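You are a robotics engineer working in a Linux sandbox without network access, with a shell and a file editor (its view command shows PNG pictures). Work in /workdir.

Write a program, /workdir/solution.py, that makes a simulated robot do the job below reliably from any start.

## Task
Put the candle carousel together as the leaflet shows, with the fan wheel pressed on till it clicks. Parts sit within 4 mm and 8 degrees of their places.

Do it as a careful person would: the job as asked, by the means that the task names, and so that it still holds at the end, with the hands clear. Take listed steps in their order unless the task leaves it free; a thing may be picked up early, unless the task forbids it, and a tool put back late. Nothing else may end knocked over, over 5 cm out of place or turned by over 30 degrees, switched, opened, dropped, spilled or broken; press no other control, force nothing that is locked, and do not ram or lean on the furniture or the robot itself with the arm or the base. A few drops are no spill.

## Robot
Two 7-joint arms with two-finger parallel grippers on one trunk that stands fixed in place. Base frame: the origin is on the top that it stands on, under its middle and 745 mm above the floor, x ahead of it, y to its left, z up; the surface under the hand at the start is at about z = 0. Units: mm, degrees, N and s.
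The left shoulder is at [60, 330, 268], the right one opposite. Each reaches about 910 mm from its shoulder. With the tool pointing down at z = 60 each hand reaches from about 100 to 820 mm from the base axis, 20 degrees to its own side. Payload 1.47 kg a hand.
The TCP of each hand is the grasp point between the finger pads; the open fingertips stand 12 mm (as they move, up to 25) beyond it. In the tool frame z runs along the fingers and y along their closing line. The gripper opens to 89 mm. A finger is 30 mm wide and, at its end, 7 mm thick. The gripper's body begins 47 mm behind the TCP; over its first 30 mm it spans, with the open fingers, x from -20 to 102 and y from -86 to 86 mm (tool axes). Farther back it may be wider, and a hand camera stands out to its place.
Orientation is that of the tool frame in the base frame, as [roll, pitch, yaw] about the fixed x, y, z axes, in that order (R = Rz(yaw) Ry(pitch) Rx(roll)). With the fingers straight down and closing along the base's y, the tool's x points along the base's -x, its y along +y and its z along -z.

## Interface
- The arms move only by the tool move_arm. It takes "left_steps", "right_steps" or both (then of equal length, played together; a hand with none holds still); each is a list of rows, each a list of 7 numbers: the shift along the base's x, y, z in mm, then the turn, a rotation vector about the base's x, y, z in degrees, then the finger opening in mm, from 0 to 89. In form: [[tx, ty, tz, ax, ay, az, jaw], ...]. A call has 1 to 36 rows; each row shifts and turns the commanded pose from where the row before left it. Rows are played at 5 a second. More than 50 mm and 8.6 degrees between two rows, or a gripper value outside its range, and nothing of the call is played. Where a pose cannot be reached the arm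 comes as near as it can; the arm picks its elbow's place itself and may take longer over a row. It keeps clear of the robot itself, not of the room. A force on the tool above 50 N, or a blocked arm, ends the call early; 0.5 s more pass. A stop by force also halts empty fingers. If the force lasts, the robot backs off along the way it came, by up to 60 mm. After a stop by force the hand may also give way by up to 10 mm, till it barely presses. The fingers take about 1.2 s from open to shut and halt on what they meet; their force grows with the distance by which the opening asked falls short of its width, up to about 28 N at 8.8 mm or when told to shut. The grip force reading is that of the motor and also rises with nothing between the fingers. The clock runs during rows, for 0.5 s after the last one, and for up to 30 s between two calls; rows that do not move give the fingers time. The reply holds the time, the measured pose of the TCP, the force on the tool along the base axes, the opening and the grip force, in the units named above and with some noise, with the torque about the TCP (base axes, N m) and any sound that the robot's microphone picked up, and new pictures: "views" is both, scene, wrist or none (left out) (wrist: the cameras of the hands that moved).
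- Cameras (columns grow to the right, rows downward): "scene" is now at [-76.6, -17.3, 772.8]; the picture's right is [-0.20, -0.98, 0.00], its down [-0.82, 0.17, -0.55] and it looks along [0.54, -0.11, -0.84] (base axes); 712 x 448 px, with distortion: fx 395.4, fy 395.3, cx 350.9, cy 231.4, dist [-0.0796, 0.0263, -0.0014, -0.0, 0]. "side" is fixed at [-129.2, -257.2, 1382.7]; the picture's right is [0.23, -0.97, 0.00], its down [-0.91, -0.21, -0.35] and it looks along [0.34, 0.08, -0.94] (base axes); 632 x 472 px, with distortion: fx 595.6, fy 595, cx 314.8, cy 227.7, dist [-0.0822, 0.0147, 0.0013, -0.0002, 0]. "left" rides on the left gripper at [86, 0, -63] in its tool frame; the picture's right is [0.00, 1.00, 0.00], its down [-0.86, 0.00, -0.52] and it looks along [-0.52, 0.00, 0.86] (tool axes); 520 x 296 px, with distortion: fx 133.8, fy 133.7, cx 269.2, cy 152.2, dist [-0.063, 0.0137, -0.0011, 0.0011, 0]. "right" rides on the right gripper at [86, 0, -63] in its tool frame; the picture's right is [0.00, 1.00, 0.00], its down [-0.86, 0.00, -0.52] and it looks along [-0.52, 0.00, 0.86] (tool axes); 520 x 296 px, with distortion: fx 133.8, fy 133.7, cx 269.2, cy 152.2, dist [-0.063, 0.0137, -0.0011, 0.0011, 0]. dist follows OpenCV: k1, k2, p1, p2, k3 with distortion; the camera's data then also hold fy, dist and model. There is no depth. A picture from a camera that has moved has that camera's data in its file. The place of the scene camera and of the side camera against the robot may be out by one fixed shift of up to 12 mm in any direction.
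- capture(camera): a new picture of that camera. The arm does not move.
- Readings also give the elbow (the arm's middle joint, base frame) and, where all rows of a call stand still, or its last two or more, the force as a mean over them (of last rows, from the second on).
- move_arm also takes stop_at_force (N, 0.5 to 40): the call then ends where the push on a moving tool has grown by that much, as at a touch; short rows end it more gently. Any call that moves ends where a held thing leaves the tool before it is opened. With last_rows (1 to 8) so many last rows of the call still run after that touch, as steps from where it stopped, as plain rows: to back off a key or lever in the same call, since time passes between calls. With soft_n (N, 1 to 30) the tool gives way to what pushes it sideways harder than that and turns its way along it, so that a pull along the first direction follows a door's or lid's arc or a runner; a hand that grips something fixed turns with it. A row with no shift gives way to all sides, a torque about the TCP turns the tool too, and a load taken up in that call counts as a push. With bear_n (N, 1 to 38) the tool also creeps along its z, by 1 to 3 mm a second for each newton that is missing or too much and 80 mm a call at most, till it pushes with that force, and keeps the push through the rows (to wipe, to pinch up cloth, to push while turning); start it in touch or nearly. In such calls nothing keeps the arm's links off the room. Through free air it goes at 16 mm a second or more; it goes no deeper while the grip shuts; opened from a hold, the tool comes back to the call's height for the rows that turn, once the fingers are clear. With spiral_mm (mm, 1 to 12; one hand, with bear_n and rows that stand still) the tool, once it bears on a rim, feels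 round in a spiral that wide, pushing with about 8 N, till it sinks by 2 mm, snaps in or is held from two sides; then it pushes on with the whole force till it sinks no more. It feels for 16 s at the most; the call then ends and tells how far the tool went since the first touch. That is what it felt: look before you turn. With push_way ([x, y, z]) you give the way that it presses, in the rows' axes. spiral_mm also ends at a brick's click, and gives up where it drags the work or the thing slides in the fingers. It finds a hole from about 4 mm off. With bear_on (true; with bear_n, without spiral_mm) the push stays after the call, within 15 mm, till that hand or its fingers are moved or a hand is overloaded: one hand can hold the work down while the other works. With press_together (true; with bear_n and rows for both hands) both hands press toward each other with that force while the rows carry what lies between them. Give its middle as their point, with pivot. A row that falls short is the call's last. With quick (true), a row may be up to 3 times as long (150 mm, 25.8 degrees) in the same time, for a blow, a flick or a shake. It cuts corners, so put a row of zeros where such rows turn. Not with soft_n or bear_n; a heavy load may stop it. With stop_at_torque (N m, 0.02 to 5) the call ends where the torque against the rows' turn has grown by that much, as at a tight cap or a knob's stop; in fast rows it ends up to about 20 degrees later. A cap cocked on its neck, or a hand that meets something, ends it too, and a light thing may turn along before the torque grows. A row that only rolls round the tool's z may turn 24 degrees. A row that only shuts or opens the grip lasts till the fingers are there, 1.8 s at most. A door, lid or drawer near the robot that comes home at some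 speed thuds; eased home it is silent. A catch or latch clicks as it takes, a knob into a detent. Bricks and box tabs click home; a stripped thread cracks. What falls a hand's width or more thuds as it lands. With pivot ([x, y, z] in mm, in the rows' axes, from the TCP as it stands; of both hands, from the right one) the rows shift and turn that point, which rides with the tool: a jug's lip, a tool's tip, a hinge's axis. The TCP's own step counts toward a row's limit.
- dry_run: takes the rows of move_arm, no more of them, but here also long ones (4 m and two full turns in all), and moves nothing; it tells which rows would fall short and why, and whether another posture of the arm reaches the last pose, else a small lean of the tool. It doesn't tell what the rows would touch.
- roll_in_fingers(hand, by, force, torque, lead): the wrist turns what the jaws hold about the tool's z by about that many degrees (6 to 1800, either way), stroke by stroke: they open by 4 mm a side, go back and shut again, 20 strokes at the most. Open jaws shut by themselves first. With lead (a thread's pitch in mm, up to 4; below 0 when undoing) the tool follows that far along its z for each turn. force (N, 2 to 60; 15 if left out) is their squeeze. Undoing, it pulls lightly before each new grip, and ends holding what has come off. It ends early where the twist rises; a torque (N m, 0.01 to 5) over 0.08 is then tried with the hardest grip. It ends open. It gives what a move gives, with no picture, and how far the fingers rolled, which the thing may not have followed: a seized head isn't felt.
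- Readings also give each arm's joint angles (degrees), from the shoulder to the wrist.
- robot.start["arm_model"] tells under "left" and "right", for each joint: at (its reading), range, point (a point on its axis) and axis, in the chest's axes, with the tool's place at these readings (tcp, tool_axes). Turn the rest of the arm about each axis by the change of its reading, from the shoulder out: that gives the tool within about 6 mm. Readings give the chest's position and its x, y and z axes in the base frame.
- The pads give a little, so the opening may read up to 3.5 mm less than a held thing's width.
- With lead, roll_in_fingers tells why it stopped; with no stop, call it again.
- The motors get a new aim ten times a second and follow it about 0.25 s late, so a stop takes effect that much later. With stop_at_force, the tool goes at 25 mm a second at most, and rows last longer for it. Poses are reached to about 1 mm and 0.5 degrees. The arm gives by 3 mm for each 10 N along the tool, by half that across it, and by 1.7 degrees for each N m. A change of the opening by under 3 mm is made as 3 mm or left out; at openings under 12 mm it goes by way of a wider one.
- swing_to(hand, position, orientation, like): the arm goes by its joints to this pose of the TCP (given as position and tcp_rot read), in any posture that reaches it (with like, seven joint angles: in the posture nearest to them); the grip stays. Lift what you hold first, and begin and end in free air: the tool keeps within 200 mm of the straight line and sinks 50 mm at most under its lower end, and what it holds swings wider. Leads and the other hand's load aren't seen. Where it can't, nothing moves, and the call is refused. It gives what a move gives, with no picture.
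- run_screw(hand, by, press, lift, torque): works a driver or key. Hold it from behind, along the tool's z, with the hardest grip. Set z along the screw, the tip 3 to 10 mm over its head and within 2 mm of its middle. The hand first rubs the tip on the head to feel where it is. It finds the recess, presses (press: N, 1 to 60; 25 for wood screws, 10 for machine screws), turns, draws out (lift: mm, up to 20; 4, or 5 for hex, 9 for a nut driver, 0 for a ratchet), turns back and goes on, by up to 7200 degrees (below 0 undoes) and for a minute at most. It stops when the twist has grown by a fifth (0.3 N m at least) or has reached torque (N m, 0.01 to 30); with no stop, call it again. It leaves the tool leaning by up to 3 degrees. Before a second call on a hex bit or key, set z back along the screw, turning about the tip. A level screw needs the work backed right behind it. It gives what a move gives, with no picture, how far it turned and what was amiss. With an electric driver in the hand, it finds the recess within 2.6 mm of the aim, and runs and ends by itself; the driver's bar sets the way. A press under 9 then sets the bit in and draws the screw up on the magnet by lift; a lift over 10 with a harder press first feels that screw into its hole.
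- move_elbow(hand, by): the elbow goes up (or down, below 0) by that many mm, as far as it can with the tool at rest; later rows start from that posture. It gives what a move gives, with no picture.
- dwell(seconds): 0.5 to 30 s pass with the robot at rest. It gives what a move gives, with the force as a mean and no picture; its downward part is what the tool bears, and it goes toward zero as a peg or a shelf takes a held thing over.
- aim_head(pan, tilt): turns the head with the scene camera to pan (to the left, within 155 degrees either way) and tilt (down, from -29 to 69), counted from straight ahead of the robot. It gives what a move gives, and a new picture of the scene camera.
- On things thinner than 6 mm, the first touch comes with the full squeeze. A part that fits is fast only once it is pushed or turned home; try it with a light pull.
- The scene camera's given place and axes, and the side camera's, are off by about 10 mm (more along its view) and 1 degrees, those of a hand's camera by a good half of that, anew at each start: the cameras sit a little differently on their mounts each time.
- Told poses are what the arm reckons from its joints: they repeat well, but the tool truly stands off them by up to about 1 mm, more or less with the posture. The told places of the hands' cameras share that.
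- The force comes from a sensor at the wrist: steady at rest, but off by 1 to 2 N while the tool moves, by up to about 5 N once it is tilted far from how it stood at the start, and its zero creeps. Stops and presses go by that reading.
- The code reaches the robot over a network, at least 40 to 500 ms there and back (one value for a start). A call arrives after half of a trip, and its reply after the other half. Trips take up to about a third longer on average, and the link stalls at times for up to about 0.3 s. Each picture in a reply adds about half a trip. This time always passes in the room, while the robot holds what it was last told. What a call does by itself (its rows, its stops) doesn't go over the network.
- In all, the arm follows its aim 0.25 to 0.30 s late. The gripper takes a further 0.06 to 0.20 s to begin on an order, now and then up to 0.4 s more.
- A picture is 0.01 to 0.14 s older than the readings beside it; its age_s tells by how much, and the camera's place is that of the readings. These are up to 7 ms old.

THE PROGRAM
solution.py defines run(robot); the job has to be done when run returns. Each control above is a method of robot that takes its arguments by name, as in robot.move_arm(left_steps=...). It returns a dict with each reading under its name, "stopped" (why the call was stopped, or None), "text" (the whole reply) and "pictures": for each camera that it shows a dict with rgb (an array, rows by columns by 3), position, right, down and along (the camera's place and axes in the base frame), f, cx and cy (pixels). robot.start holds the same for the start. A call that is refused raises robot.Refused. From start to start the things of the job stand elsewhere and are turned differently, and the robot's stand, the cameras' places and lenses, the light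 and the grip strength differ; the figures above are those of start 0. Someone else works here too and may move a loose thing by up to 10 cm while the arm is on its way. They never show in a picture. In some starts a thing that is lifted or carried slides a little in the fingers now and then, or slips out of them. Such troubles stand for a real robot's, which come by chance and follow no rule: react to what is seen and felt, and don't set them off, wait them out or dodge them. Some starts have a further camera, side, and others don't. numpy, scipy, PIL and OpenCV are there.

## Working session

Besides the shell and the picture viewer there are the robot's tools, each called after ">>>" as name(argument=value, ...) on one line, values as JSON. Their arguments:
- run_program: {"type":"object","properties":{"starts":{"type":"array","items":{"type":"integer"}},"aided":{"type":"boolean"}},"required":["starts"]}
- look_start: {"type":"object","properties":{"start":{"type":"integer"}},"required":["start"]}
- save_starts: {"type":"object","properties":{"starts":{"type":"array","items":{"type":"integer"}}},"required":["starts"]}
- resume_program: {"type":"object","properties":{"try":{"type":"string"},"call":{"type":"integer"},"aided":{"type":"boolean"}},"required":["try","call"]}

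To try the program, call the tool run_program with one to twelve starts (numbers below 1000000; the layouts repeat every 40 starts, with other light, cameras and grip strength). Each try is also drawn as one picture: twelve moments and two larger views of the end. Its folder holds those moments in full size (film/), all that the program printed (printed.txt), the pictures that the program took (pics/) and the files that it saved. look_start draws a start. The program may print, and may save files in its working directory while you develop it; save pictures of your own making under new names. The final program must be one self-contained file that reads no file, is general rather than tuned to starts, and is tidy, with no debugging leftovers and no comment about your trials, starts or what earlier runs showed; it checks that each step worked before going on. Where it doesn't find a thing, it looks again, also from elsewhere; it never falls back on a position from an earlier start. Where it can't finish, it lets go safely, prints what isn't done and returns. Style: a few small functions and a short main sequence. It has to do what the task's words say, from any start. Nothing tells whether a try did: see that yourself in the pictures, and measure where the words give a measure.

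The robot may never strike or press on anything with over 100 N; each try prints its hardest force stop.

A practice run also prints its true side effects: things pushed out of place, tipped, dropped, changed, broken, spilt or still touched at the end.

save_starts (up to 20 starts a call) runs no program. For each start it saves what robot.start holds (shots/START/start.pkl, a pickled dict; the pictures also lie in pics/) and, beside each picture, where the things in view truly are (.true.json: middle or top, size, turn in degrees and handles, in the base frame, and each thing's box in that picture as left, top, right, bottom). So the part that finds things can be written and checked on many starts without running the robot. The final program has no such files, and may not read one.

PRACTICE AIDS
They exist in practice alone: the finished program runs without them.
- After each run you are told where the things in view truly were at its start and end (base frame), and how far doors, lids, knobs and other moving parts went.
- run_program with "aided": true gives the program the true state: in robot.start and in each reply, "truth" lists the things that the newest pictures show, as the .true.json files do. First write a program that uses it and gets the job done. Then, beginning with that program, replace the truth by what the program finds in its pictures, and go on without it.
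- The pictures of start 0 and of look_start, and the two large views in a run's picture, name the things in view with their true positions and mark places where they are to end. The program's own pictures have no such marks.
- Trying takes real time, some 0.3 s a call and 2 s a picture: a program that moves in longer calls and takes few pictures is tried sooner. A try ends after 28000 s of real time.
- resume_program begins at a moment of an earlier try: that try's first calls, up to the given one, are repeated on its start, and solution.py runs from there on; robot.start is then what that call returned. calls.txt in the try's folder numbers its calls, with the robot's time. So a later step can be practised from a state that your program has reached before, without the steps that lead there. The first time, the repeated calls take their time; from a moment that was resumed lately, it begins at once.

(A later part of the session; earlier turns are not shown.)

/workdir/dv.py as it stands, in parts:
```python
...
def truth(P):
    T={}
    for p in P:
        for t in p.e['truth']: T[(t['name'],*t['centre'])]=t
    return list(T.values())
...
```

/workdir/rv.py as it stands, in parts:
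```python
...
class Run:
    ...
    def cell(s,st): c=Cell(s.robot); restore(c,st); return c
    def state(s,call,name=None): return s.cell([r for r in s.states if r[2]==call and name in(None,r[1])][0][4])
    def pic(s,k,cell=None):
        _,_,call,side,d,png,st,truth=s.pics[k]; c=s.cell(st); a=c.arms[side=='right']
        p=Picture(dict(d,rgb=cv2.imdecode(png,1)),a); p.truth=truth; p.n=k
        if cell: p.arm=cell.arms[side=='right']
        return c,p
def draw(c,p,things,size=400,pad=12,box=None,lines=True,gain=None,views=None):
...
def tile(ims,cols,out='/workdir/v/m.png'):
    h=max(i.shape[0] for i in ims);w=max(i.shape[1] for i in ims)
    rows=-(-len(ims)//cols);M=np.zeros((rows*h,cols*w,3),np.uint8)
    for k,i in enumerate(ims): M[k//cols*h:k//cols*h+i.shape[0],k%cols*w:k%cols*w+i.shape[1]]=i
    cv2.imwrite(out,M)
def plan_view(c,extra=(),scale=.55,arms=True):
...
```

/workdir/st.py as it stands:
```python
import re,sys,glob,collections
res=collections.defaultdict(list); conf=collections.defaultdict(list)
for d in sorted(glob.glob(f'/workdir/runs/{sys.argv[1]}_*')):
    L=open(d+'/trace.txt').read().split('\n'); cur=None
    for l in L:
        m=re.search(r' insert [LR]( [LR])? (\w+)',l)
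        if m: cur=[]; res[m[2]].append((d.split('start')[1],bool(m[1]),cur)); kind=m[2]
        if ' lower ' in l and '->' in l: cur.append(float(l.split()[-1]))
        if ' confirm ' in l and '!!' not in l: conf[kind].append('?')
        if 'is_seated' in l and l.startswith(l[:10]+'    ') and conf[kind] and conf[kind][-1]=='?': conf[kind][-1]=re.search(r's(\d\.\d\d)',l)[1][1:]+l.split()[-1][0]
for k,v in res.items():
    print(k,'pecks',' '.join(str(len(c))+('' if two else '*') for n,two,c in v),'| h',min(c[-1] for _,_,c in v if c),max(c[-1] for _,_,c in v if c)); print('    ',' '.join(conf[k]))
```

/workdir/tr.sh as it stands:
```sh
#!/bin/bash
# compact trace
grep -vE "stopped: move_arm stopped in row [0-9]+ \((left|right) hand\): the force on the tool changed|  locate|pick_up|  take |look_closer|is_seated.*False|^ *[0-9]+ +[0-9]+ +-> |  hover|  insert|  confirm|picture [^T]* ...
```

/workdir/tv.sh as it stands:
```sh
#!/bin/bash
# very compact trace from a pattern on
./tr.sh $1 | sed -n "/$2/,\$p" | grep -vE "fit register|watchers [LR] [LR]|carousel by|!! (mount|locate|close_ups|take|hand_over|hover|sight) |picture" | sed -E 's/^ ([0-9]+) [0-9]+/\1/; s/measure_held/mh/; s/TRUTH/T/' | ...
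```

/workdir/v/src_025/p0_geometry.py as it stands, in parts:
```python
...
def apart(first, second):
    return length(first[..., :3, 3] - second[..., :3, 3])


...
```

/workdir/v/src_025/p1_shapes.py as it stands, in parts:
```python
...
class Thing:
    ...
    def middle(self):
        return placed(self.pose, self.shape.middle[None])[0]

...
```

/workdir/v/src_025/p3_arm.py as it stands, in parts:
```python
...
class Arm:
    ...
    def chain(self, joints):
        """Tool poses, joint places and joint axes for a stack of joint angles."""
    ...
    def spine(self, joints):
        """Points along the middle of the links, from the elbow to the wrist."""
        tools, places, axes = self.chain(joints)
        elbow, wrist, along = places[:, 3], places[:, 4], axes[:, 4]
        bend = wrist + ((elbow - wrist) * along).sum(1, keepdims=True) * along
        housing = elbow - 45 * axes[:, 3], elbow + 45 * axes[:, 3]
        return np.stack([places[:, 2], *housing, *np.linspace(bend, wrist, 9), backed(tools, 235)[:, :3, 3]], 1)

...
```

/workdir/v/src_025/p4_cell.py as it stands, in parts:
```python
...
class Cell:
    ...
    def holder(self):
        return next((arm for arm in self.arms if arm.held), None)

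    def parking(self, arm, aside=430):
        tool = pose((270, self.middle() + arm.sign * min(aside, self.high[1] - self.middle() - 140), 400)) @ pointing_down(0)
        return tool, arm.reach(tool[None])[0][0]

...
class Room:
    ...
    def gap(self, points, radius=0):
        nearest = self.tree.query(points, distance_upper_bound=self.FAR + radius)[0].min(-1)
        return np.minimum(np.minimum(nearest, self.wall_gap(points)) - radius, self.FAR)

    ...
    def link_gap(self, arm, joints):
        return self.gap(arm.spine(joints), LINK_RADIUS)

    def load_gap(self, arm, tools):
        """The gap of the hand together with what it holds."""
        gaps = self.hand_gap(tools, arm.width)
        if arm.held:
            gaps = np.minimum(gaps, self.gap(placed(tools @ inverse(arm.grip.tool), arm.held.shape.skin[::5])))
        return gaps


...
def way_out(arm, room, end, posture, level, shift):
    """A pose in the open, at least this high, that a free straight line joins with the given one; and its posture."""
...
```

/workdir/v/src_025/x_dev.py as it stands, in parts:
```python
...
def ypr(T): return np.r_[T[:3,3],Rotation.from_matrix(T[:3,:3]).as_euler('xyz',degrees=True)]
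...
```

View /workdir/v/m.png

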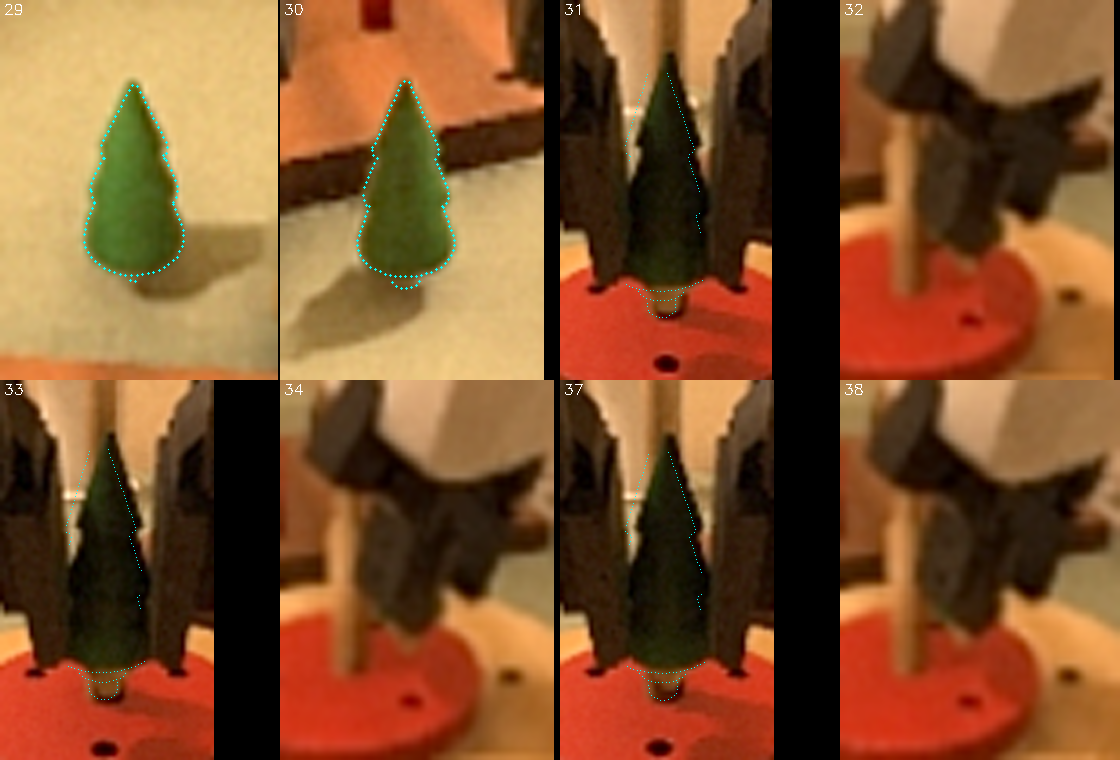

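```bash
cd /workdir && cat > t.py <<'E'
from rv import *
R=Run('025_start5'); c=R.state(360,'mount')
c=R.cell([r for r in R.states if r[2]==360][0][4])
for a in c.arms:
    print(a.side,ypr(a.tool),a.joints,a.width)
    room=c.room(a,parked=False)
    print(' load gap',room.load_gap(a,a.tool[None]),'link gap',room.link_gap(a,a.joints[None]), 'each', np.array([room.gap(p[None],60) for p in a.spine(a.joints[None])[0]]))
    g,j=c.parking(a)
    print(' goal gaps',room.load_gap(a,g[None]),room.link_gap(a,j[None]))
    inside = np.array([320, c.middle() + 150 * a.sign, 0])
    for level, pull in itertools.product(range(100, 400, 110), (0, .3, .6)):
        outs=[way_out(a, room, end, posture, level, pull * (inside - end[:3, 3] * (1, 1, 0))) for end, posture in ((a.tool, a.joints), (g, j))]
        if all(outs):
            (start, first), (end, last) = outs
            swing = np.linspace(first, last, int(max(apart(start, end) / 25, abs(last - first).max() / 10)) + 2)
            print(level,pull,start[:3,3],room.link_gap(a,swing).round(),room.load_gap(a,a.chain(swing)[0]).round())
        else: print(level,pull,[o is not None for o in outs])
cv2.imwrite('v/m.png',plan_view(c))
E
OMP_NUM_THREADS=1 python t.py
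```

```text
left [ 338.6 -170.8  132.9 -179.6   19.7  -77.1] [ 67.9  42.2  -7.6  70.7  -0.5  86.2 -15.6] 31.5
 load gap [35.] link gap [30.8] each [35.  35.  35.  35.  35.  35.  35.  35.  35.  35.  30.8 35.  35. ]
 goal gaps [35.] [35.]
100 0 [ 338.6 -170.8  132.9] [ 29.   2. -19. -45. -47. -46. -47. -52. -56. -45. -23.   0.  28.  35.  35.  35.  35.  35.  35.  35.  35.  35.  35.  35.] [35. 14.  0.  0.  0.  0.  0.  0.  0.  0.  0.  0.  4. 22. 35. 35. 35. 35. 35. 35. 35. 35. 35. 35.]
100 0.3 [ 293.  -177.6  132.9] [ 35.  23.  -4. -22. -41. -54. -48. -47. -48. -36. -27.  -8.  19.  35.  35.  35.  35.  35.  35.  35.  35.] [35. 24. 13.  0.  0.  0.  0.  0.  0.  0.  0.  0.  0.  0. 13. 35. 35. 35. 35. 35. 35.]
100 0.6 [False, True]
210 0 [False, True]
210 0.3 [False, True]
210 0.6 [False, True]
320 0 [False, True]
320 0.3 [False, True]
320 0.6 [False, True]
right [ 389.   -76.5  259.7 -179.9   25.    43. ] [-21.8  24.   72.5  97.7 -18.2 100.3  12.2] 17.9
 load gap [35.] link gap [31.4] each [35.  35.  35.  35.  35.  35.  35.  35.  31.4 33.9 35.  35.  35. ]
 goal gaps [35.] [35.]
100 0 [389.  -76.5 259.7] [15. 29. 35. 35. 35. 35. 35. 35. 35. 35. 35. 35. 35. 35. 35. 35. 35. 35. 35. 35. 35. 35.] [35. 30. 15.  8.  5.  5.  0.  0.  0.  0.  0. 13. 34. 35. 35. 35. 35. 35. 35. 35. 35. 35.]
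100 0.3 [414.8 -89.3 395.6] [35. 35. 35. 35. 35. 35. 35. 35. 35. 35. 35. 35. 35. 35. 35. 35. 35.] [35. 35. 30. 24. 10.  1.  0.  3.  9. 23. 35. 35. 35. 35. 35. 35. 35.]
100 0.6 [False, True]
210 0 [389.  -76.5 259.7] [15. 29. 35. 35. 35. 35. 35. 35. 35. 35. 35. 35. 35. 35. 35. 35. 35. 35. 35. 35. 35. 35.] [35. 30. 15.  8.  5.  5.  0.  0.  0.  0.  0. 13. 34. 35. 35. 35. 35. 35. 35. 35. 35. 35.]
210 0.3 [414.8 -89.3 395.6] [35. 35. 35. 35. 35. 35. 35. 35. 35. 35. 35. 35. 35. 35. 35. 35. 35.] [35. 35. 30. 24. 10.  1.  0.  3.  9. 23. 35. 35. 35. 35. 35. 35. 35.]
210 0.6 [False, True]
320 0 [389.  -76.5 348.9] [35. 35. 35. 35. 35. 35. 35. 35. 35. 35. 35. 35. 35. 35. 35. 35. 35. 35. 35. 35. 35.] [29. 33. 31. 21. 12.  2.  6.  1.  0.  9. 20. 34. 35. 35. 35. 35. 35. 35. 35. 35. 35.]
320 0.3 [414.8 -89.3 395.6] [35. 35. 35. 35. 35. 35. 35. 35. 35. 35. 35. 35. 35. 35. 35. 35. 35.] [35. 35. 30. 24. 10.  1.  0.  3.  9. 23. 35. 35. 35. 35. 35. 35. 35.]
320 0.6 [False, True]
```

View /workdir/v/m.png

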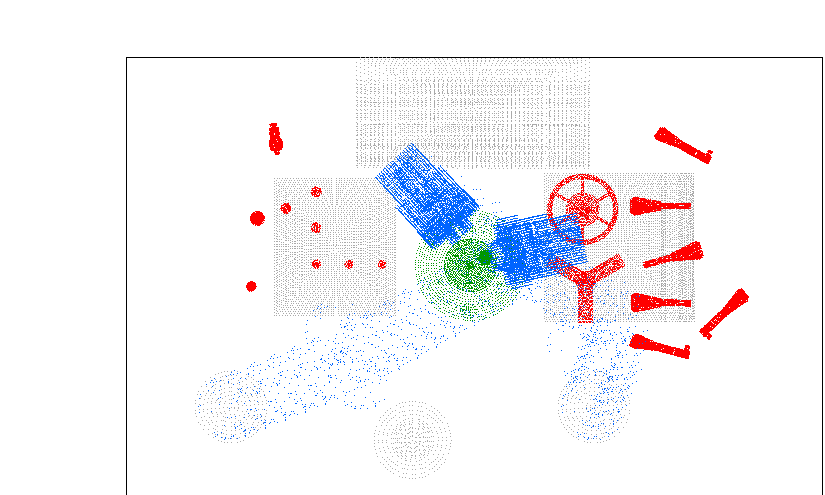

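```bash
cd /workdir && ./tv.sh 025_start4 "mount vane" | grep -v REFUSED | cut -c1-135 | head -220
```

```text
526 mount vane
532 seen vane[345.4 -449.7 16.5 -2.9 0.9 89.8] s0.90
532 plan -> cost 6.1 w10 tip[22. 0. 12.5] z[0. 0. -1.] lean 3 R
536 fit take [0. 0.1 0. 0.1 0.1 0.2] 0.69
539 hold R w10.0 [-0.1 0. 0. 0.1 0.1 0.2] T [0.2 0.9 1.3] tilt 3/3
543 stopped: swing_to stopped (right hand): the held thing left the tool; the commanded pose is now the measured one
543 heard: thud
543 !! travel the vane slipped out
543 mount vane
549 seen vane[561. -375.5 -1.9 0.8 -2.1 -179.3] s0.88
549 plan -> cost 5.1 w10 tip[22. 0. 12.5] z[0. 0. -1.] lean 2 R
553 fit take [-0.3 0. 0. 0. 0. 0.3] 0.60
556 hold R w10.0 [-0.3 0. 0. 0. 0. 0.3] 
563 hold R w10.0 [-0.3 0.6 2.6 0.1 1.1 0.1] 
mh0.41 0.03 569 seen vane[336.9 -68.6 168.1 0. 0. -177.7] s0.48
569 SEATED
569 mount vane
579 seen vane[426. -482.2 3.7 -75.2 -3.8 174.2] s0.70
579 plan -> cost 11.0 w22 tip[-15. 1. 11.] z[0. 1. 0.] lean 10 R
584 fit take [-1. 0.5 0. 0. 0. 0.1] 0.43
587 mount vane
596 seen vane[602.9 -422.4 3.4 -75.6 -4. 63.6] s0.81
596 plan -> cost 6.7 w22 tip[-15. 3. 11.] z[0. 1. 0.] lean 5 R
600 fit take [0. 0.2 0.1 0.1 0.1 0.4] 0.59
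603 hold R w23.5 [-0.2 0.2 0.6 -12.1 0.1 0.4] 
604 hand_over R vane
612 hold R w23.5 [1.7 1.5 0.5 0.3 0.9 0.6] T [-1.5 0.7 1.2] tilt 50/61
mh0.37 612 fit take [0.4 0.1 0.2 2.5 0.6 0.1] 0.37
615 hold L w10.8 [-0.2 0.3 0.5 -2.4 0.3 0.2] T [1.9 2. 0.4] tilt 50/58
626 hold L w10.5 [-0.1 0.5 0.5 0. 0.5 0.2] 
mh0.40 0.63 632 seen vane[342.9 -48. 166.8 0. 0. 122.2] s0.62
632 SEATED
632 mount vane
645 seen vane[252.3 -517.9 6.4 -92.4 -6.3 76.1] s0.84
645 plan -> cost 7.8 w22 tip[-10. 1. 11.] z[0. 1. 0.] lean 7 R
650 fit take [0.1 1.1 0. 0. 0. 0.1] 0.60
653 hold R w23.2 [-1. 0.2 0.1 0. 0. 0.1] T [0.7 0.1 0.1] tilt 89/92
654 hand_over R vane
664 hold R w23.2 [1.4 0.2 0.2 0. 0.5 0.2] T [0.7 -1.6 1.1] tilt 68/71
mh0.51 664 fit take [-0.6 0. 0. 0.4 0.2 0.5] 0.53
667 hold L w10.5 [0.2 0.7 0.1 0.4 0.4 0.4] T [0.6 0.5 1.4] tilt 68/72
678 hold L w10.0 [-1.2 1.2 1.2 0. 0. 0.2] T [1.7 0.7 0.6] tilt 3/0
mh0.49 9.92 684 hold L w10.0 [0.1 0.2 0. 0. 0.2 0. ] T [1.4 0.6 1.2] tilt 2/0
mh0.48 0.77 691 seen vane[365. -48. 167.6 0. 0. 62. ] s0.73
691 SEATED
691 mount vane
702 seen vane[228.8 -293.9 3. -77.4 -4.4 79.4] s0.78
702 plan -> cost 5.5 w2 tip[85. -2.6 14.5] z[0. 0.9 0.5] lean 31 L
709 fit take [-1.8 0.9 0. 0. 0.1 0. ] 0.56
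712 hold L w1.6 [-0.5 1.9 0.4 12.1 0.1 0.1] T [1.7 -1.2 -1.8] tilt 87/89
713 hand_over L vane
724 hold L w1.6 [0.5 0.4 -3. 0.3 0.4 0.3] T [1.4 0.2 0.9] tilt 66/68
mh0.43 724 fit take [0. 0.3 0.3 2.1 0.7 0.9] 0.46
727 hold R w10.5 [0. -1. 0. 2.4 0. 0.4] T [1.4 0.7 1.8] tilt 67/70
739 hold R w10.0 [1. 0.1 0.1 0. 0.6 0. ] T [0. 0. 0.4] tilt 1/1
mh0.37 9.55 745 hold R w10.0 [0. 0. 0.2 0. 0.1 0.1] T [0.3 0.4 0.7] tilt 1/0
mh0.35 0.34 751 seen vane[346.8 -86.6 168. 0. 0. -117.4] s0.69
751 SEATED
751 mount vane
761 find vane vane-> vane[398.3 -303.5 14.5 -90.8 -5.5 92.8] s0.76
761 seen vane[398.3 -303.5 14.5 -90.8 -5.5 92.8] s0.76
769 seen vane[398.3 -303.9 15.4 -92.3 -6.1 92.7] s0.80
769 plan -> cost 4.9 w2 tip[85. -2.6 14.5] z[0. 0.9 0.5] lean 28 R
773 fit take [-0.1 0.5 0. 0. 0. 0.5] 0.55
776 hold R w1.6 [-0.5 0.1 0.1 0. 0.2 0.5] T [0.8 0.5 0.8] tilt 90/92
777 hand_over R vane
787 hold R w1.6 [0.4 0.8 0.4 0.1 0.2 0.1] T [1.1 -1.7 0. ] tilt 68/70
mh0.42 787 fit take [-0. 0. 0.1 0.8 -1. 0.3] 0.45
790 hold L w10.5 [-0.2 0.5 0.2 1.4 0. 0.2] T [1. 0.4 1.3] tilt 68/71
801 hold L w10.0 [0.4 1.3 0.3 0. 0.1 0.2] T [0.2 -1.3 1.1] tilt 2/0
mh0.36 0.45 807 seen vane[377.4 -66.6 168.8 0. 0. 2.8] s0.56
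807 SEATED
807 mount vane
816 seen vane[425.7 -482.2 3.7 -74. -3.7 174.2] s0.81
816 plan -> cost 11.5 w22 tip[-15. 3. 11.] z[0. 1. 0.] lean 9 R
821 fit take [-1. 0.5 0. 0. 0. 0.3] 0.44
824 mount vane
832 seen vane[425.9 -482.4 4.1 -75.4 -3.6 174. ] s0.70
832 plan -> cost 11.8 w22 tip[-10. 3. 11.] z[0. 1. 0.] lean 10 R
836 fit take [0.1 0.4 0.1 0.1 0.1 0.4] 0.61
839 mount vane
848 seen vane[426. -482. 2.4 -74.1 -4.3 174.3] s0.82
848 plan -> cost 15.1 w22 tip[-15. 1. 11.] z[0. 1. 0.] lean 9 R
852 fit take [-2. 0.6 0. 0. 0. 0.1] 0.43
855 mount vane
863 seen vane[426. -482.1 4.1 -76.1 -3.8 174.1] s0.74
863 plan -> cost 14.9 w22 tip[-15. 1. 11.] z[0. 1. 0.] lean 11 R
867 fit take [-0.1 0.3 0.1 0.1 0.1 0.2] 0.61
870 mount vane
878 seen vane[425.9 -481.5 3.8 -76.3 -3.9 174.5] s0.75
878 plan -> cost 8.1 w12 tip[31. 3. 16.] z[0. 1. 0.] lean 4 R
883 fit take [-0.7 0.1 0. 0. 0. 0.3] 0.50
886 hold R w13.2 [-0.7 0.1 0.6 12. 0. 0.3] T [0.3 0.4 -1.3] tilt 91/88
887 hand_over R vane
887 mount vane
887 hand_over R vane
887 mount vane
887 hand_over R vane
887 put_down R
894 mount vane
907 find vane vane-> vane[188.7 149. 4.6 -76.7 -3.7 -144.5] s0.63
907 seen vane[188.7 149. 4.6 -76.7 -3.7 -144.5] s0.63
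907 plan -> cost 8.3 w22 tip[-5. 5. 11.] z[0. 1. 0.] lean 4 R
915 fit take [-0.8 0.2 0. 0. 0. 0.4] 0.43
918 hold R w23.5 [-0.6 0.7 0.6 12. 0.1 0.3] T [0.2 0.9 1.2] tilt 82/89
919 hand_over R vane
927 hold R w23.2 [0.4 0.4 0.3 0.1 0.3 0.2] T [0.4 -2.4 0.9] tilt 55/61
mh0.42 927 fit take [-0.2 0.1 0.1 2.2 0.9 0.6] 0.46
930 hold L w10.0 [-0.2 0.6 0.4 2.3 0.2 0.3] T [-0.2 0.2 2.8] tilt 56/58
942 hold L w10.0 [1.2 0.1 0.7 0.2 0.6 0. ] T [-1.7 0.4 3.1] tilt 2/1
mh0.34 12.45 948 hold L w10.0 [0.4 0.1 0.8 0.2 0.3 0.1] T [-1.4 0.1 4.1] tilt 2/0
mh0.34 13.40 13.50 13.60 13.60 13.40 13.50 13.50 972 hold L w10.0 [0. 0.2 0.3 0.2 0.3 0. ] T [-1.5 0.1 4.1] tilt 2/1
mh0.35 14.05 14.15 14.25 14.30 14.10 14.10 13.91 14.21 14.05 14.45 14.05 14.05 14.20 14.10 13.90 14.05 14.14 4.02 13.95 1033 
mh0.35 1033 1520 !! insert the vane does not go in
1033 1520 put_down L
1041 1536 mount vane
1048 1542 !! travel no free way for the left hand
1049 1543 !! travel no free way for the left hand
1051 1546 seen vane[176.3 230.8 5.8 -37.3 10.2 -122.1] s0.58
1051 1547 plan -> cost 3.6 w10 tip[22. 0. 14.5] z[0. 0. -1.] lean 27 R
1058 1555 fit take [1.5 0.6 0. 0. 0. 0.4] 0.49
1061 1558 hold R w10.0 [0.3 2.1 0.5 -12.1 0.2 0.4] T [-0.9 0.1 1.2] tilt 27/27
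1063 1562 stopped: move_arm stopped in row 4 (right hand): the held thing left the tool; the commanded pose is now the measur
1063 1562 !! travel the vane slipped out
1063 1562 mount vane
1073 1572 !! travel no free way for the left hand
1074 1573 !! travel no free way for the left hand
1077 1578 find vane vane-> 
1109 1612 find_parts 
1109 1616 find vane-> finial[584.6 215.4 0.1 -2. -2. 60.1] s0.80 vane[195.2 218.4 22.6 171.7 0.1 -120.9] s0.54
1117 1626 !! travel no free way for the left hand
1120 1629 seen vane[194.6 219. 23.8 172. 0.1 -120.3] s0.66
1120 1634 plan -> cost 9.6 w10 tip[-10. 0. 20.] z[0. 0. 1.] lean 8 R
1129 1645 fit take [1.1 0.1 0. 0. 0. 0.2] 0.52
1132 1648 hold R w10.0 [0.7 0.8 0.1 0. 0.1 0.2] T [-1.4 0.8 0.4] tilt 173/172
1133 1651 hand_over R vane
1143 1667 hold R w10.0 [-1.1 0.5 0. 0. 0.2 0.1] T [-0.9 1.4 0.1] tilt 113/112
mh0.37 1143 1667 fit take [-0.1 0.3 0.2 0.4 0.3 0.6] 0.51
1146 1671 hold L w10.0 [0.4 0.1 0.1 0.4 0.5 0.5] T [0.5 1.2 0.2] tilt 113/112
1157 1691 hold L w10.0 [-0.1 1.1 -1.9 0.1 0.4 0.2] T [0.7 0.5 2.8] tilt 1/0
mh0.42 1.18 1164 1712 seen vane[366.5 -84.1 169.8 0. 0. -54.8] s0.60
1164 1712 SEATED
1164 1712 mount finial
1174 1723 seen finial[583.2 215. 0.4 0. 0. 56.3] s0.95
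1174 1725 plan -> cost 3.7 w17 tip[-10. 0. 24.] z[0. 0. -1.] lean 0 L
1179 1729 fit take [0.1 0.7 0. 0. 0. 0. ] 0.57
1182 1733 hold L w17.6 [-0.7 0. 0. 0.6 0.5 153.7] 
1189 1745 hold L w17.6 [0.5 0.4 0.9 0.2 0.7 0. ] 
mh0.30 9.41 1195 1755 hold L w17.6 [-0.1 0.2 0.3 0.1 0.6 0. ] 
mh0.28 9.76 10.51 10.56 9.96 9.76 9.71 10.06 1219 1791 hold L w17.6 [0.7 0.1 0.1 0.1 0.2 0. ] 
mh0.29 10.23 9.93 10.53 10.69 10.11 9.89 9.91 10.81 10.69 10.61 10.81 10.89 10.71 10.77 10.81 10.07 10.21 10.13 10.43 1279 18
mh0.31 1279 1883 !! insert the finial does not go in
1279 1883 mount finial
1279 1883 hand_over L finial
1279 1886 mount finial
1279 1886 hand_over L finial
1279 1888 put_down L
1286 1904 mount finial
1294 1913 find finial vane-> finial[234.8 143. 6.1 81.8 -50.5 28.4] s0.49
1294 1913 seen finial[234.8 143. 6.1 81.8 -50.5 28.4] s0.49
1302 1923 seen finial[233. 142.5 8.7 86.2 -56.7 27.8] s0.80
1302 1931 plan -> cost 4.9 w16 tip[6. 0. 1.] z[1. 0. 0.] lean 2 R
1312 1942 fit take [0.6 0.2 0. 0. 0. 0.1] 0.46
1315 1945 hold R w15.7 [0.1 0.6 0. -146.8 0.3 0.3] 
1316 1947 hand_over R finial
1326 1963 hold R w15.7 [-0. 0. 1. 0. 0.5 0. ] 
mh0.38 1326 1963 fit take [-0. 0. 0.3 0.5 0.1 0. ] 0.41
1329 1967 hold L w17.6 [-0. 0.3 0.3 0.2 0.1 104.9] 
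1340 1981 hold L w17.6 [-1.4 -1. 0.1 0.2 0.4 0. ] 
mh0.37 0.43 1346 1991 seen finial[357.3 -67.4 168.3 0. 0. -11.8] s0.34
1346 1991 mount finial
1356 2003 find finial vane-> finial[356.9 -66. 169.7 1.3 3.1 -62.8] s0.41
1356 2003 seen finial[357.1 -67.9 169.5 0. 0. -67.1] s0.41
1356 2003 SEATED
```

```bash
cd /workdir && grep -nE "^ *(92[0-9]|93[0-9]|94[0-9]|97[0-2]|118[0-9]|119[0-5]|121[7-9]|127[7-9]) .*picture" runs/025_start4/trace.txt | cut -c1-150; cat > t.py <<'E'
from rv import *
R=Run('025_start4'); ims=[]
ks=[k for k,r in R.pics.items() if r[2] in(941,942,947,948,1188,1189,1218,1219)]
for k in ks:
    c,p=R.pic(k); a=c.holder()
    ims.append(draw(c,p,[a.held],size=420,pad=16))
tile(ims,4)
E
OMP_NUM_THREADS=1 python t.py
```

```text
867: 926 1302       picture 189 L [505.  259.  245.4 119.3   0.2 -17.5] TRUTH [ 0.9 -2.4  1.4] tilt 55/61
868: 927 1304       picture 190 R [448.4 203.1 228.6 150.8   0.  163. ] TRUTH [ 0.9 -2.8  1.2] tilt 55/61
875: 941 1325     picture 191 L [ 383.6 -112.1  235.2  180.     0.1  -57. ] TRUTH [-0.5  0.3  2.3] tilt 2/0
876: 942 1326     picture 192 R [ 311.9 -241.1  356.2  179.8   44.7 -125.5] TRUTH [-0.5  0.3  2.3] tilt 2/0
886: 947 1335     picture 193 L [ 382.5 -108.5  234.2 -179.8   -0.7  -56.5] TRUTH [-1.   0.1  3.3] tilt 2/0
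887: 948 1337     picture 194 R [ 311.9 -241.1  356.2  179.8   44.7 -125.5] TRUTH [-1.   0.1  3.3] tilt 2/0
907: 971 1385     picture 195 L [ 381.8 -108.3  232.9 -179.8   -0.9  -56.5] TRUTH [-1.5  0.3  3.8] tilt 2/0
908: 972 1387     picture 196 R [ 311.8 -241.1  356.2  179.8   44.7 -125.5] TRUTH [-1.5  0.3  3.8] tilt 2/0
1066:1188 1744     picture 228 L [350.  -58.7 244.2 179.8  -0.2 -56.8] 
1067:1189 1745     picture 229 R [ 329.3 -208.2  363.1 -179.7   44.8 -100.2] 
1077:1194 1753     picture 230 L [349.4 -57.6 243.3 179.7  -1.  -57.4] 
1078:1195 1754     picture 231 R [ 329.3 -208.2  363.  -179.7   44.8 -100.2] 
1098:1218 1789     picture 232 L [348.9 -58.1 242.7 179.6  -1.5 -56.9] 
1099:1219 1790     picture 233 R [ 329.3 -208.2  363.1 -179.7   44.8 -100.2] 
1143:1278 1881     picture 234 L [348.7 -57.8 242.6 179.1  -2.  -56.4] 
1144:1279 1883     picture 235 R [ 329.3 -208.2  363.  -179.7   44.8 -100.2] 
```

View /workdir/v/m.png

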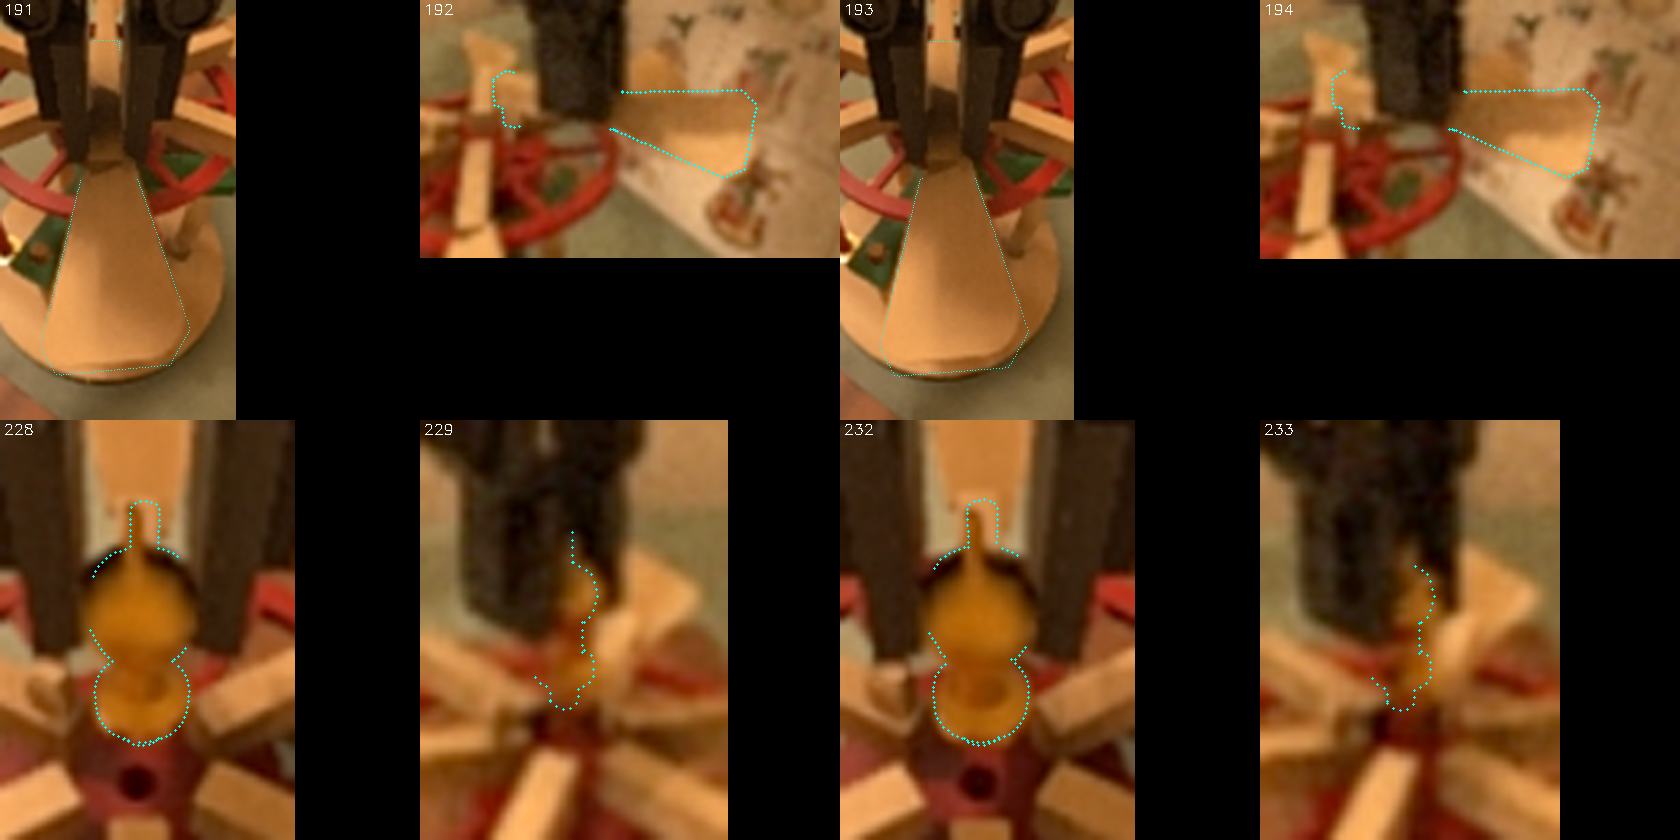

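```bash
cd /workdir && ./tv.sh 025_start9 "mount fir" | grep -v REFUSED | cut -c1-175 | head -42; echo; for s in 6 7 9 11; do grep -B6 -A3 "held up" runs/025_start$s/trace.txt | grep -vE "fit register|carousel by" | cut -c1-190 | head -30; echo ---; done
```

```text
100 mount fir
108 seen fir[203.5 346.1 0.4 0. 0. 78.7] s0.74
108 plan -> cost 1.9 w22 tip[-4.5 0. 23.2] z[-0.5 0. 0.9] lean 30 L
112 fit take [-0.5 0.1 0. 0. 0. 0.1] 0.61
115 hold L w21.6 [-0.4 0.2 0.3 31.2 0. 54.1] T [-1.8 0.4 0.6] tilt 1/0
128 hold L w21.6 [-1.6 -2.4 0. 0.1 0.2 0.1] T [0.5 2.2 0.4] tilt 2/0
mh0.30 6.81 135 hold L w21.6 [0.1 0. 0.4 0. 0.4 0. ] T [0.2 1.2 0.1] tilt 4/0
mh0.31 6.33 6.31 6.49 6.59 6.61 6.39 6.26 166 hold L w21.6 [0.1 0.1 0.2 0.1 0.4 0. ] T [-0.4 1.7 0.5] tilt 6/0
mh0.26 6.69 6.65 6.77 6.89 6.76 6.36 6.57 6.57 6.77 6.79 7.54 7.67 7.38 6.67 6.83 6.67 6.67 6.60 6.45 242 hold L w21.6 [0.3 0
mh0.26 242 !! insert the fir does not go in
242 mount fir
252 !! travel no free way for the right hand
258 hold L w21.6 [0.3 0.4 0.3 0.1 0.3 0. ] T [-0.2 1.2 0.8] tilt 7/0
mh0.32 7.39 264 hold L w21.6 [-0.1 0. 0.1 0.1 0.3 0. ] T [-0.5 1.6 0.4] tilt 7/0
mh0.34 7.31 7.31 7.37 7.47 7.47 6.75 6.70 290 hold L w21.6 [0.2 0. 0.2 0. 0.2 0. ] T [-0.2 1.2 1.1] tilt 6/0
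mh0.33 6.86 6.59 6.96 6.86 7.48 6.82 6.56 6.96 6.96 6.96 6.95 7.02 7.56 7.46 6.92 6.55 6.15 6.39 6.59 368 hold L w21.6 [-0.2 
mh0.32 368 !! insert the fir does not go in
368 mount fir
368 !! travel no free way for the right hand
368 !! travel no free way for the right hand
383 hold L w21.6 [-0.8 0.3 0.1 0. 0.3 0. ] T [0.5 1.5 0.2] tilt 8/0
mh0.31 6.71 390 hold L w21.6 [-0.3 0.2 0.5 0.1 0.3 0. ] T [0.8 0.9 0.2] tilt 8/1
mh0.31 6.38 6.44 6.51 6.44 6.53 6.31 6.20 422 hold L w21.6 [0.1 0.3 0. 0.1 0.1 0. ] T [1.4 1.3 0.4] tilt 8/0
mh0.32 6.37 6.39 6.36 6.48 6.56 6.32 6.46 6.08 6.51 6.82 6.72 6.91 6.55 6.85 6.45 6.29 6.36 5.95 6.05 501 hold L w21.6 [-0.2 
mh0.35 501 !! insert the fir does not go in
501 put_down L
511 mount fir
521 find fir vane-> fir[486.9 402.3 15.6 -98.7 16.2 164.5] s0.63
521 seen fir[486.9 402.3 15.6 -98.7 16.2 164.5] s0.63
521 plan -> cost 3.9 w26 tip[-9.7 0. 11.1] z[-1. 0. 0.2] lean 2 L
526 fit take [-0.4 0.3 0. 0. 0. 0.2] 0.48
529 hold L w24.8 [0.2 0.5 0. 104.7 0.2 -18.3] T [-1.7 0.2 1.1] tilt 99/98
530 hand_over L fir
537 hold L w24.8 [0. 0.7 0.3 0. 0.2 0.1] T [-1.1 0.2 0.2] tilt 64/64
mh0.27 537 fit take [0.5 0.3 1.1 2.4 0.5 0.6] 0.25
540 hold R w16.8 [1.4 0.5 0.4 0.3 2.4 0.1] T [0.6 0.6 1.9] tilt 64/66
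551 hold R w16.0 [-1.9 0.9 0.9 0. 0.3 0. ] T [1.1 1.2 0.7] tilt 3/0
mh0.28 0.05 557 seen fir[296.1 -87.4 24.8 0. 0. -64.3] s0.58
557 SEATED
557 mount snowman
566 seen snowman[144.2 133.9 0.2 0. 0. 93.3] s0.67
566 plan -> cost 1.5 w18 tip[1.6 0. 27.8] z[-0.3 0. 0.9] lean 20 R

 843 1182       picture 180 R [ 545.2 -466.    82.1  159.2    4.3   18.7] 
 843 1182       fit take [-0.2 -0.1  0.   0.1  0.  -0.6] 0.71
 846 1186       hold R w1.6 [-0.2  0.4 -1.2 24.1 -0.3  0.5] 
 847 1188   hover R vane
 847 1188   hand_over R vane
 850 1193     take L vane[ 316.7 -387.7  169.1  -58.5  -19.1   42. ] s0.82 cost 2.9 w10 tip[27.  -0.  14.5] z[ 0.  0. -1.] lean 60
 853 1197       !! travel the left hand was held up: None
 853 1197       !! take the left hand was held up: None
 853 1197     !! hand_over the left hand was held up: None
 853 1197   !! mount the left hand was held up: None
 853 1197 mount vane
 853 1197   hover R vane
 853 1197   hand_over R vane
---
 638  871       fit take [ 0.4  2.1  0.   0.  -0.  -1. ] 0.40
 641  874       hold R w1.6 [-2.  -0.8  0.2 -0.2  0.7  0.7] TRUTH [ 3.1  0.9 -0.3] tilt 74/76
 642  875   hover R vane
 642  875   hand_over R vane
 646  882     take L vane[ 339.9 -425.1  172.   -66.2    4.7   47.6] s0.79 cost 2.1 w10 tip[22.   0.  14.5] z[ 0.  0. -1.] lean 66
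 649  885       REFUSED swing_to it found no way there; nothing moved
 659  893       !! travel the left hand was held up: None
 659  893       !! take the left hand was held up: None
 659  893     !! hand_over the left hand was held up: None
 659  893   !! mount the left hand was held up: None
 659  893 mount vane
 659  893   hover R vane
 659  893   hand_over R vane
---
 566  842    -> snowman[144.2 133.9   0.2   0.   -0.   93.3] s0.67
 566  842   is_seated snowman[144.2 133.9   0.2   0.   -0.   93.3] s0.67 snowman -> False
 566  842   pick_up snowman[144.2 133.9   0.2   0.   -0.   93.3] s0.67 snowman
 566  843     plan_pick snowman[144.2 133.9   0.2   0.   -0.   93.3] s0.67 snowman -> cost 1.5 w18 tip[ 1.6 -0.  27.8] z[-0.3 -0.  -0.9] lean 20 R
 568  845     take R snowman[144.2 133.9   0.2   0.   -0.   93.3] s0.67 cost 1.5 w18 tip[ 1.6 -0.  27.8] z[-0.3 -0.  -0.9] lean 20
 571  847       REFUSED swing_to it found no way there; nothing moved
 579  851       !! travel the right hand was held up: None
 579  851       !! take the right hand was held up: None
 579  851     !! pick_up the right hand was held up: None
 579  851   !! mount the right hand was held up: None
 579  851 mount snowman
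 579  851   locate snowman
 579  851     look_closer snowman[144.2 133.9   0.2   0.   -0.   93.3] s0.67
--
1138 1512       picture 175 R [ 154.3 -445.    86.5  159.8   13.2 -104.6] 
1138 1512       fit take [-0.3 -0.4  0.  -0.  -0.1  0.3] 0.59
1141 1515       hold R w1.6 [ 0.2  0.6 -1.2 23.7  0.2 -4.4] TRUTH [-0.3  0.1 -3.6] tilt 96/100
1142 1518   hover R vane
1142 1518   hand_over R vane
1145 1521     take L vane[ 284.5 -312.8  237.3  -39.6   -5.6   42.2] s0.86 cost 2.2 w10 tip[22.   0.  14.5] z[ 0.  0. -1.] lean 40
1148 1525       !! travel the left hand was held up: None
1148 1525       !! take the left hand was held up: None
1148 1525     !! hand_over the left hand was held up: None
1148 1525   !! mount the left hand was held up: None
1148 1525 mount vane
1148 1525   hover R vane
1148 1525   hand_over R vane
1151 1531     take L vane[ 285.  -398.2  184.7  -59.    12.3   42.7] s0.86 cost 2.2 w10 tip[22.   0.  14.5] z[ 0.  0. -1.] lean 60
1156 1537       !! travel the left hand was held up: None
1156 1537       !! take the left hand was held up: None
---
 111  247    -> fir[241.6  24.2   8.3 -59.5 -49.8 155.5] s0.59
 111  247   is_seated fir[241.6  24.2   8.3 -59.5 -49.8 155.5] s0.59 fir -> False
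 111  247   pick_up fir[241.6  24.2   8.3 -59.5 -49.8 155.5] s0.59 fir
 111  251     plan_pick fir[241.6  24.2   8.3 -59.5 -49.8 155.5] s0.59 fir -> cost 8.6 w16 tip[-3.2 -0.  32.2] z[ 0.6 -0.  -0.8] lean 39 L
 111  251     take L fir[241.6  24.2   8.3 -59.5 -49.8 155.5] s0.59 cost 8.6 w16 tip[-3.2 -0.  32.2] z[ 0.6 -0.  -0.8] lean 39
 113  253       REFUSED swing_to it found no way there; nothing moved
 124  257       !! travel the left hand was held up: None
 124  257       !! take the left hand was held up: None
 124  257     !! pick_up the left hand was held up: None
 124  257   !! mount the left hand was held up: None
 124  257 mount fir
 124  257   locate fir
 124  257     look_closer fir[241.6  24.2   8.3 -59.5 -49.8 155.5] s0.59
---
```

```bash
cd /workdir && python st.py 025; grep -c REFUSED runs/025_*/trace.txt; grep -h REFUSED runs/025_*/trace.txt | sed -E 's/^ *[0-9]+ +[0-9]+ +//' | cut -c1-200 | sed -E 's/[0-9]+/N/g' | sort | uniq -c
```

```text
turntable pecks 1 1 1 1 1 1 1* 1 | h -0.83 1.45
     .53T .58T .57T .55T .61T .57T ? .61T
fir pecks 1* 2 1 27 24 1 1 25* 27 27 27 1 | h -1.17 6.59
     ? .52T .56T .53T .49T .66T ? .58T
snowman pecks 1 1* 1 1 1 1* 1* | h -2.52 0.2
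     ? ? ? ? ? ? ?
bell pecks 1 1 1 1 5 7 1 | h -0.33 0.99
     .61T .68T .67T .56T .61T .61T .60T
post pecks 1 1 1 1 1 1 2 1 1 1 1 1 1 1 1 1 1 1 1 1 1 | h -0.65 1.72
     .44T ? .42T ? ? .41T ? .40T ? .41T ? .46T ? .44T ? .46T ? .47T ? .44T ?
crown pecks 1 1 1 1 1 1 1 | h -0.2 0.93
     .62T .56T .58T .54T .58T .56T .63T
candle pecks 1 1 1 1 1 1 1 1 1 1 1 4 1 1 1 1 1 1 1 1* 1 1 | h -0.88 1.7
     .76T .57T .78T .56T .54T .64T .60T .66F .75T .67T .69T .70T .65T .58T .67T .61T .67T .57F .66T ? .67T .72T
wheel pecks 1 1 1 1 1 1 1 | h 1.24 1.82
     .88T .72T .82T .78T .70T .73T .87T
vane pecks 1 1 1 1 1 1 1 1 1 1 1 1 1 2 2 1 27 1 1 1 1 2 1 1 1 1 2 6 1 1 1 1 1 2 1 1 1 1 1 1 1 1 | h -0.13 13.95
     .54T .62T .60T .45T .63T .52T .71T .59T .59T .56T .52T .48T .62T .73T .69T .56T .60T .50T .58T .57T .64T .56T .64T .59T .57T .65T .50T .49T .49T .50T .62T .56T .53T .55T .43F .48T .62T .58T .76T .65T .55T
finial pecks 1* 27 1 5 1 1 1 11 3 1* | h -2.11 10.43
     ? ? .58T ? ? ? ? .43F ?
runs/025_start10/trace.txt:0
runs/025_start11/trace.txt:4
runs/025_start4/trace.txt:0
runs/025_start5/trace.txt:0
runs/025_start6/trace.txt:0
runs/025_start7/trace.txt:1
runs/025_start8/trace.txt:0
runs/025_start9/trace.txt:1
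      6 REFUSED swing_to it found no way there; nothing moved
```

```bash
cd /workdir && cat > t.py <<'E'
from rv import *
R=Run('025_start9'); ims=[]
ks=[k for k,r in R.pics.items() if r[2] in(127,128,134,135,241,242,257,258,382,383)]
for k in ks:
    c,p=R.pic(k); a=c.holder()
    ims.append(draw(c,p,[a.held],size=380,pad=16))
    print(k,p.arm.side,ypr(p.tool),[ (t['name'],t['centre'],t.get('tilt'),t.get('turn')) for t in p.truth if 'fir' in t['name']])
print(p.truth[0])
tile(ims,5)
E
OMP_NUM_THREADS=1 python t.py
```

```text
31 left [ 299.6  -98.7   95.1 -179.7   30.1  -64. ] [('wooden fir', [295.0, -90.0, 82.0], 2, None)]
32 right [ 153.4 -119.5  219.7 -179.9   44.9 -169.5] [('wooden fir', [295.0, -90.0, 82.0], 2, None)]
33 left [297.7 -98.3  95.1 180.   29.8 -65.1] [('wooden fir', [294.0, -89.0, 82.0], 4, None)]
34 right [ 153.4 -119.5  219.7 -179.9   44.9 -169.5] [('wooden fir', [294.0, -89.0, 82.0], 4, None)]
37 left [297.  -99.1  95.3 180.   28.9 -66.2] [('wooden fir', [293.0, -90.0, 81.0], 7, None)]
38 right [ 153.4 -119.5  219.7 -179.9   44.9 -169.5] [('wooden fir', [293.0, -90.0, 81.0], 7, None)]
39 left [301.1 -96.6  95.6 179.9  28.7 -48.7] [('wooden fir', [295.0, -89.0, 82.0], 7, None)]
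40 right [ 216.7 -115.6  260.1 -180.    25.  -160.6] [('wooden fir', [295.0, -89.0, 82.0], 7, None)]
47 left [294.  -98.5  95.7 179.6  27.9 -81.3] [('wooden fir', [292.0, -89.0, 82.0], 8, None)]
48 right [352.8 -31.9 260.  179.9  25.   43.4] [('wooden fir', [292.0, -89.0, 82.0], 8, None)]
{'name': 'carousel base', 'centre': [281.0, -62.0, 9.0], 'size': [204.0, 204.0, 19.0], 'yaw': -94.0, 'tilt': 0, 'foot_top_z': [0.0, 19.0]}
```

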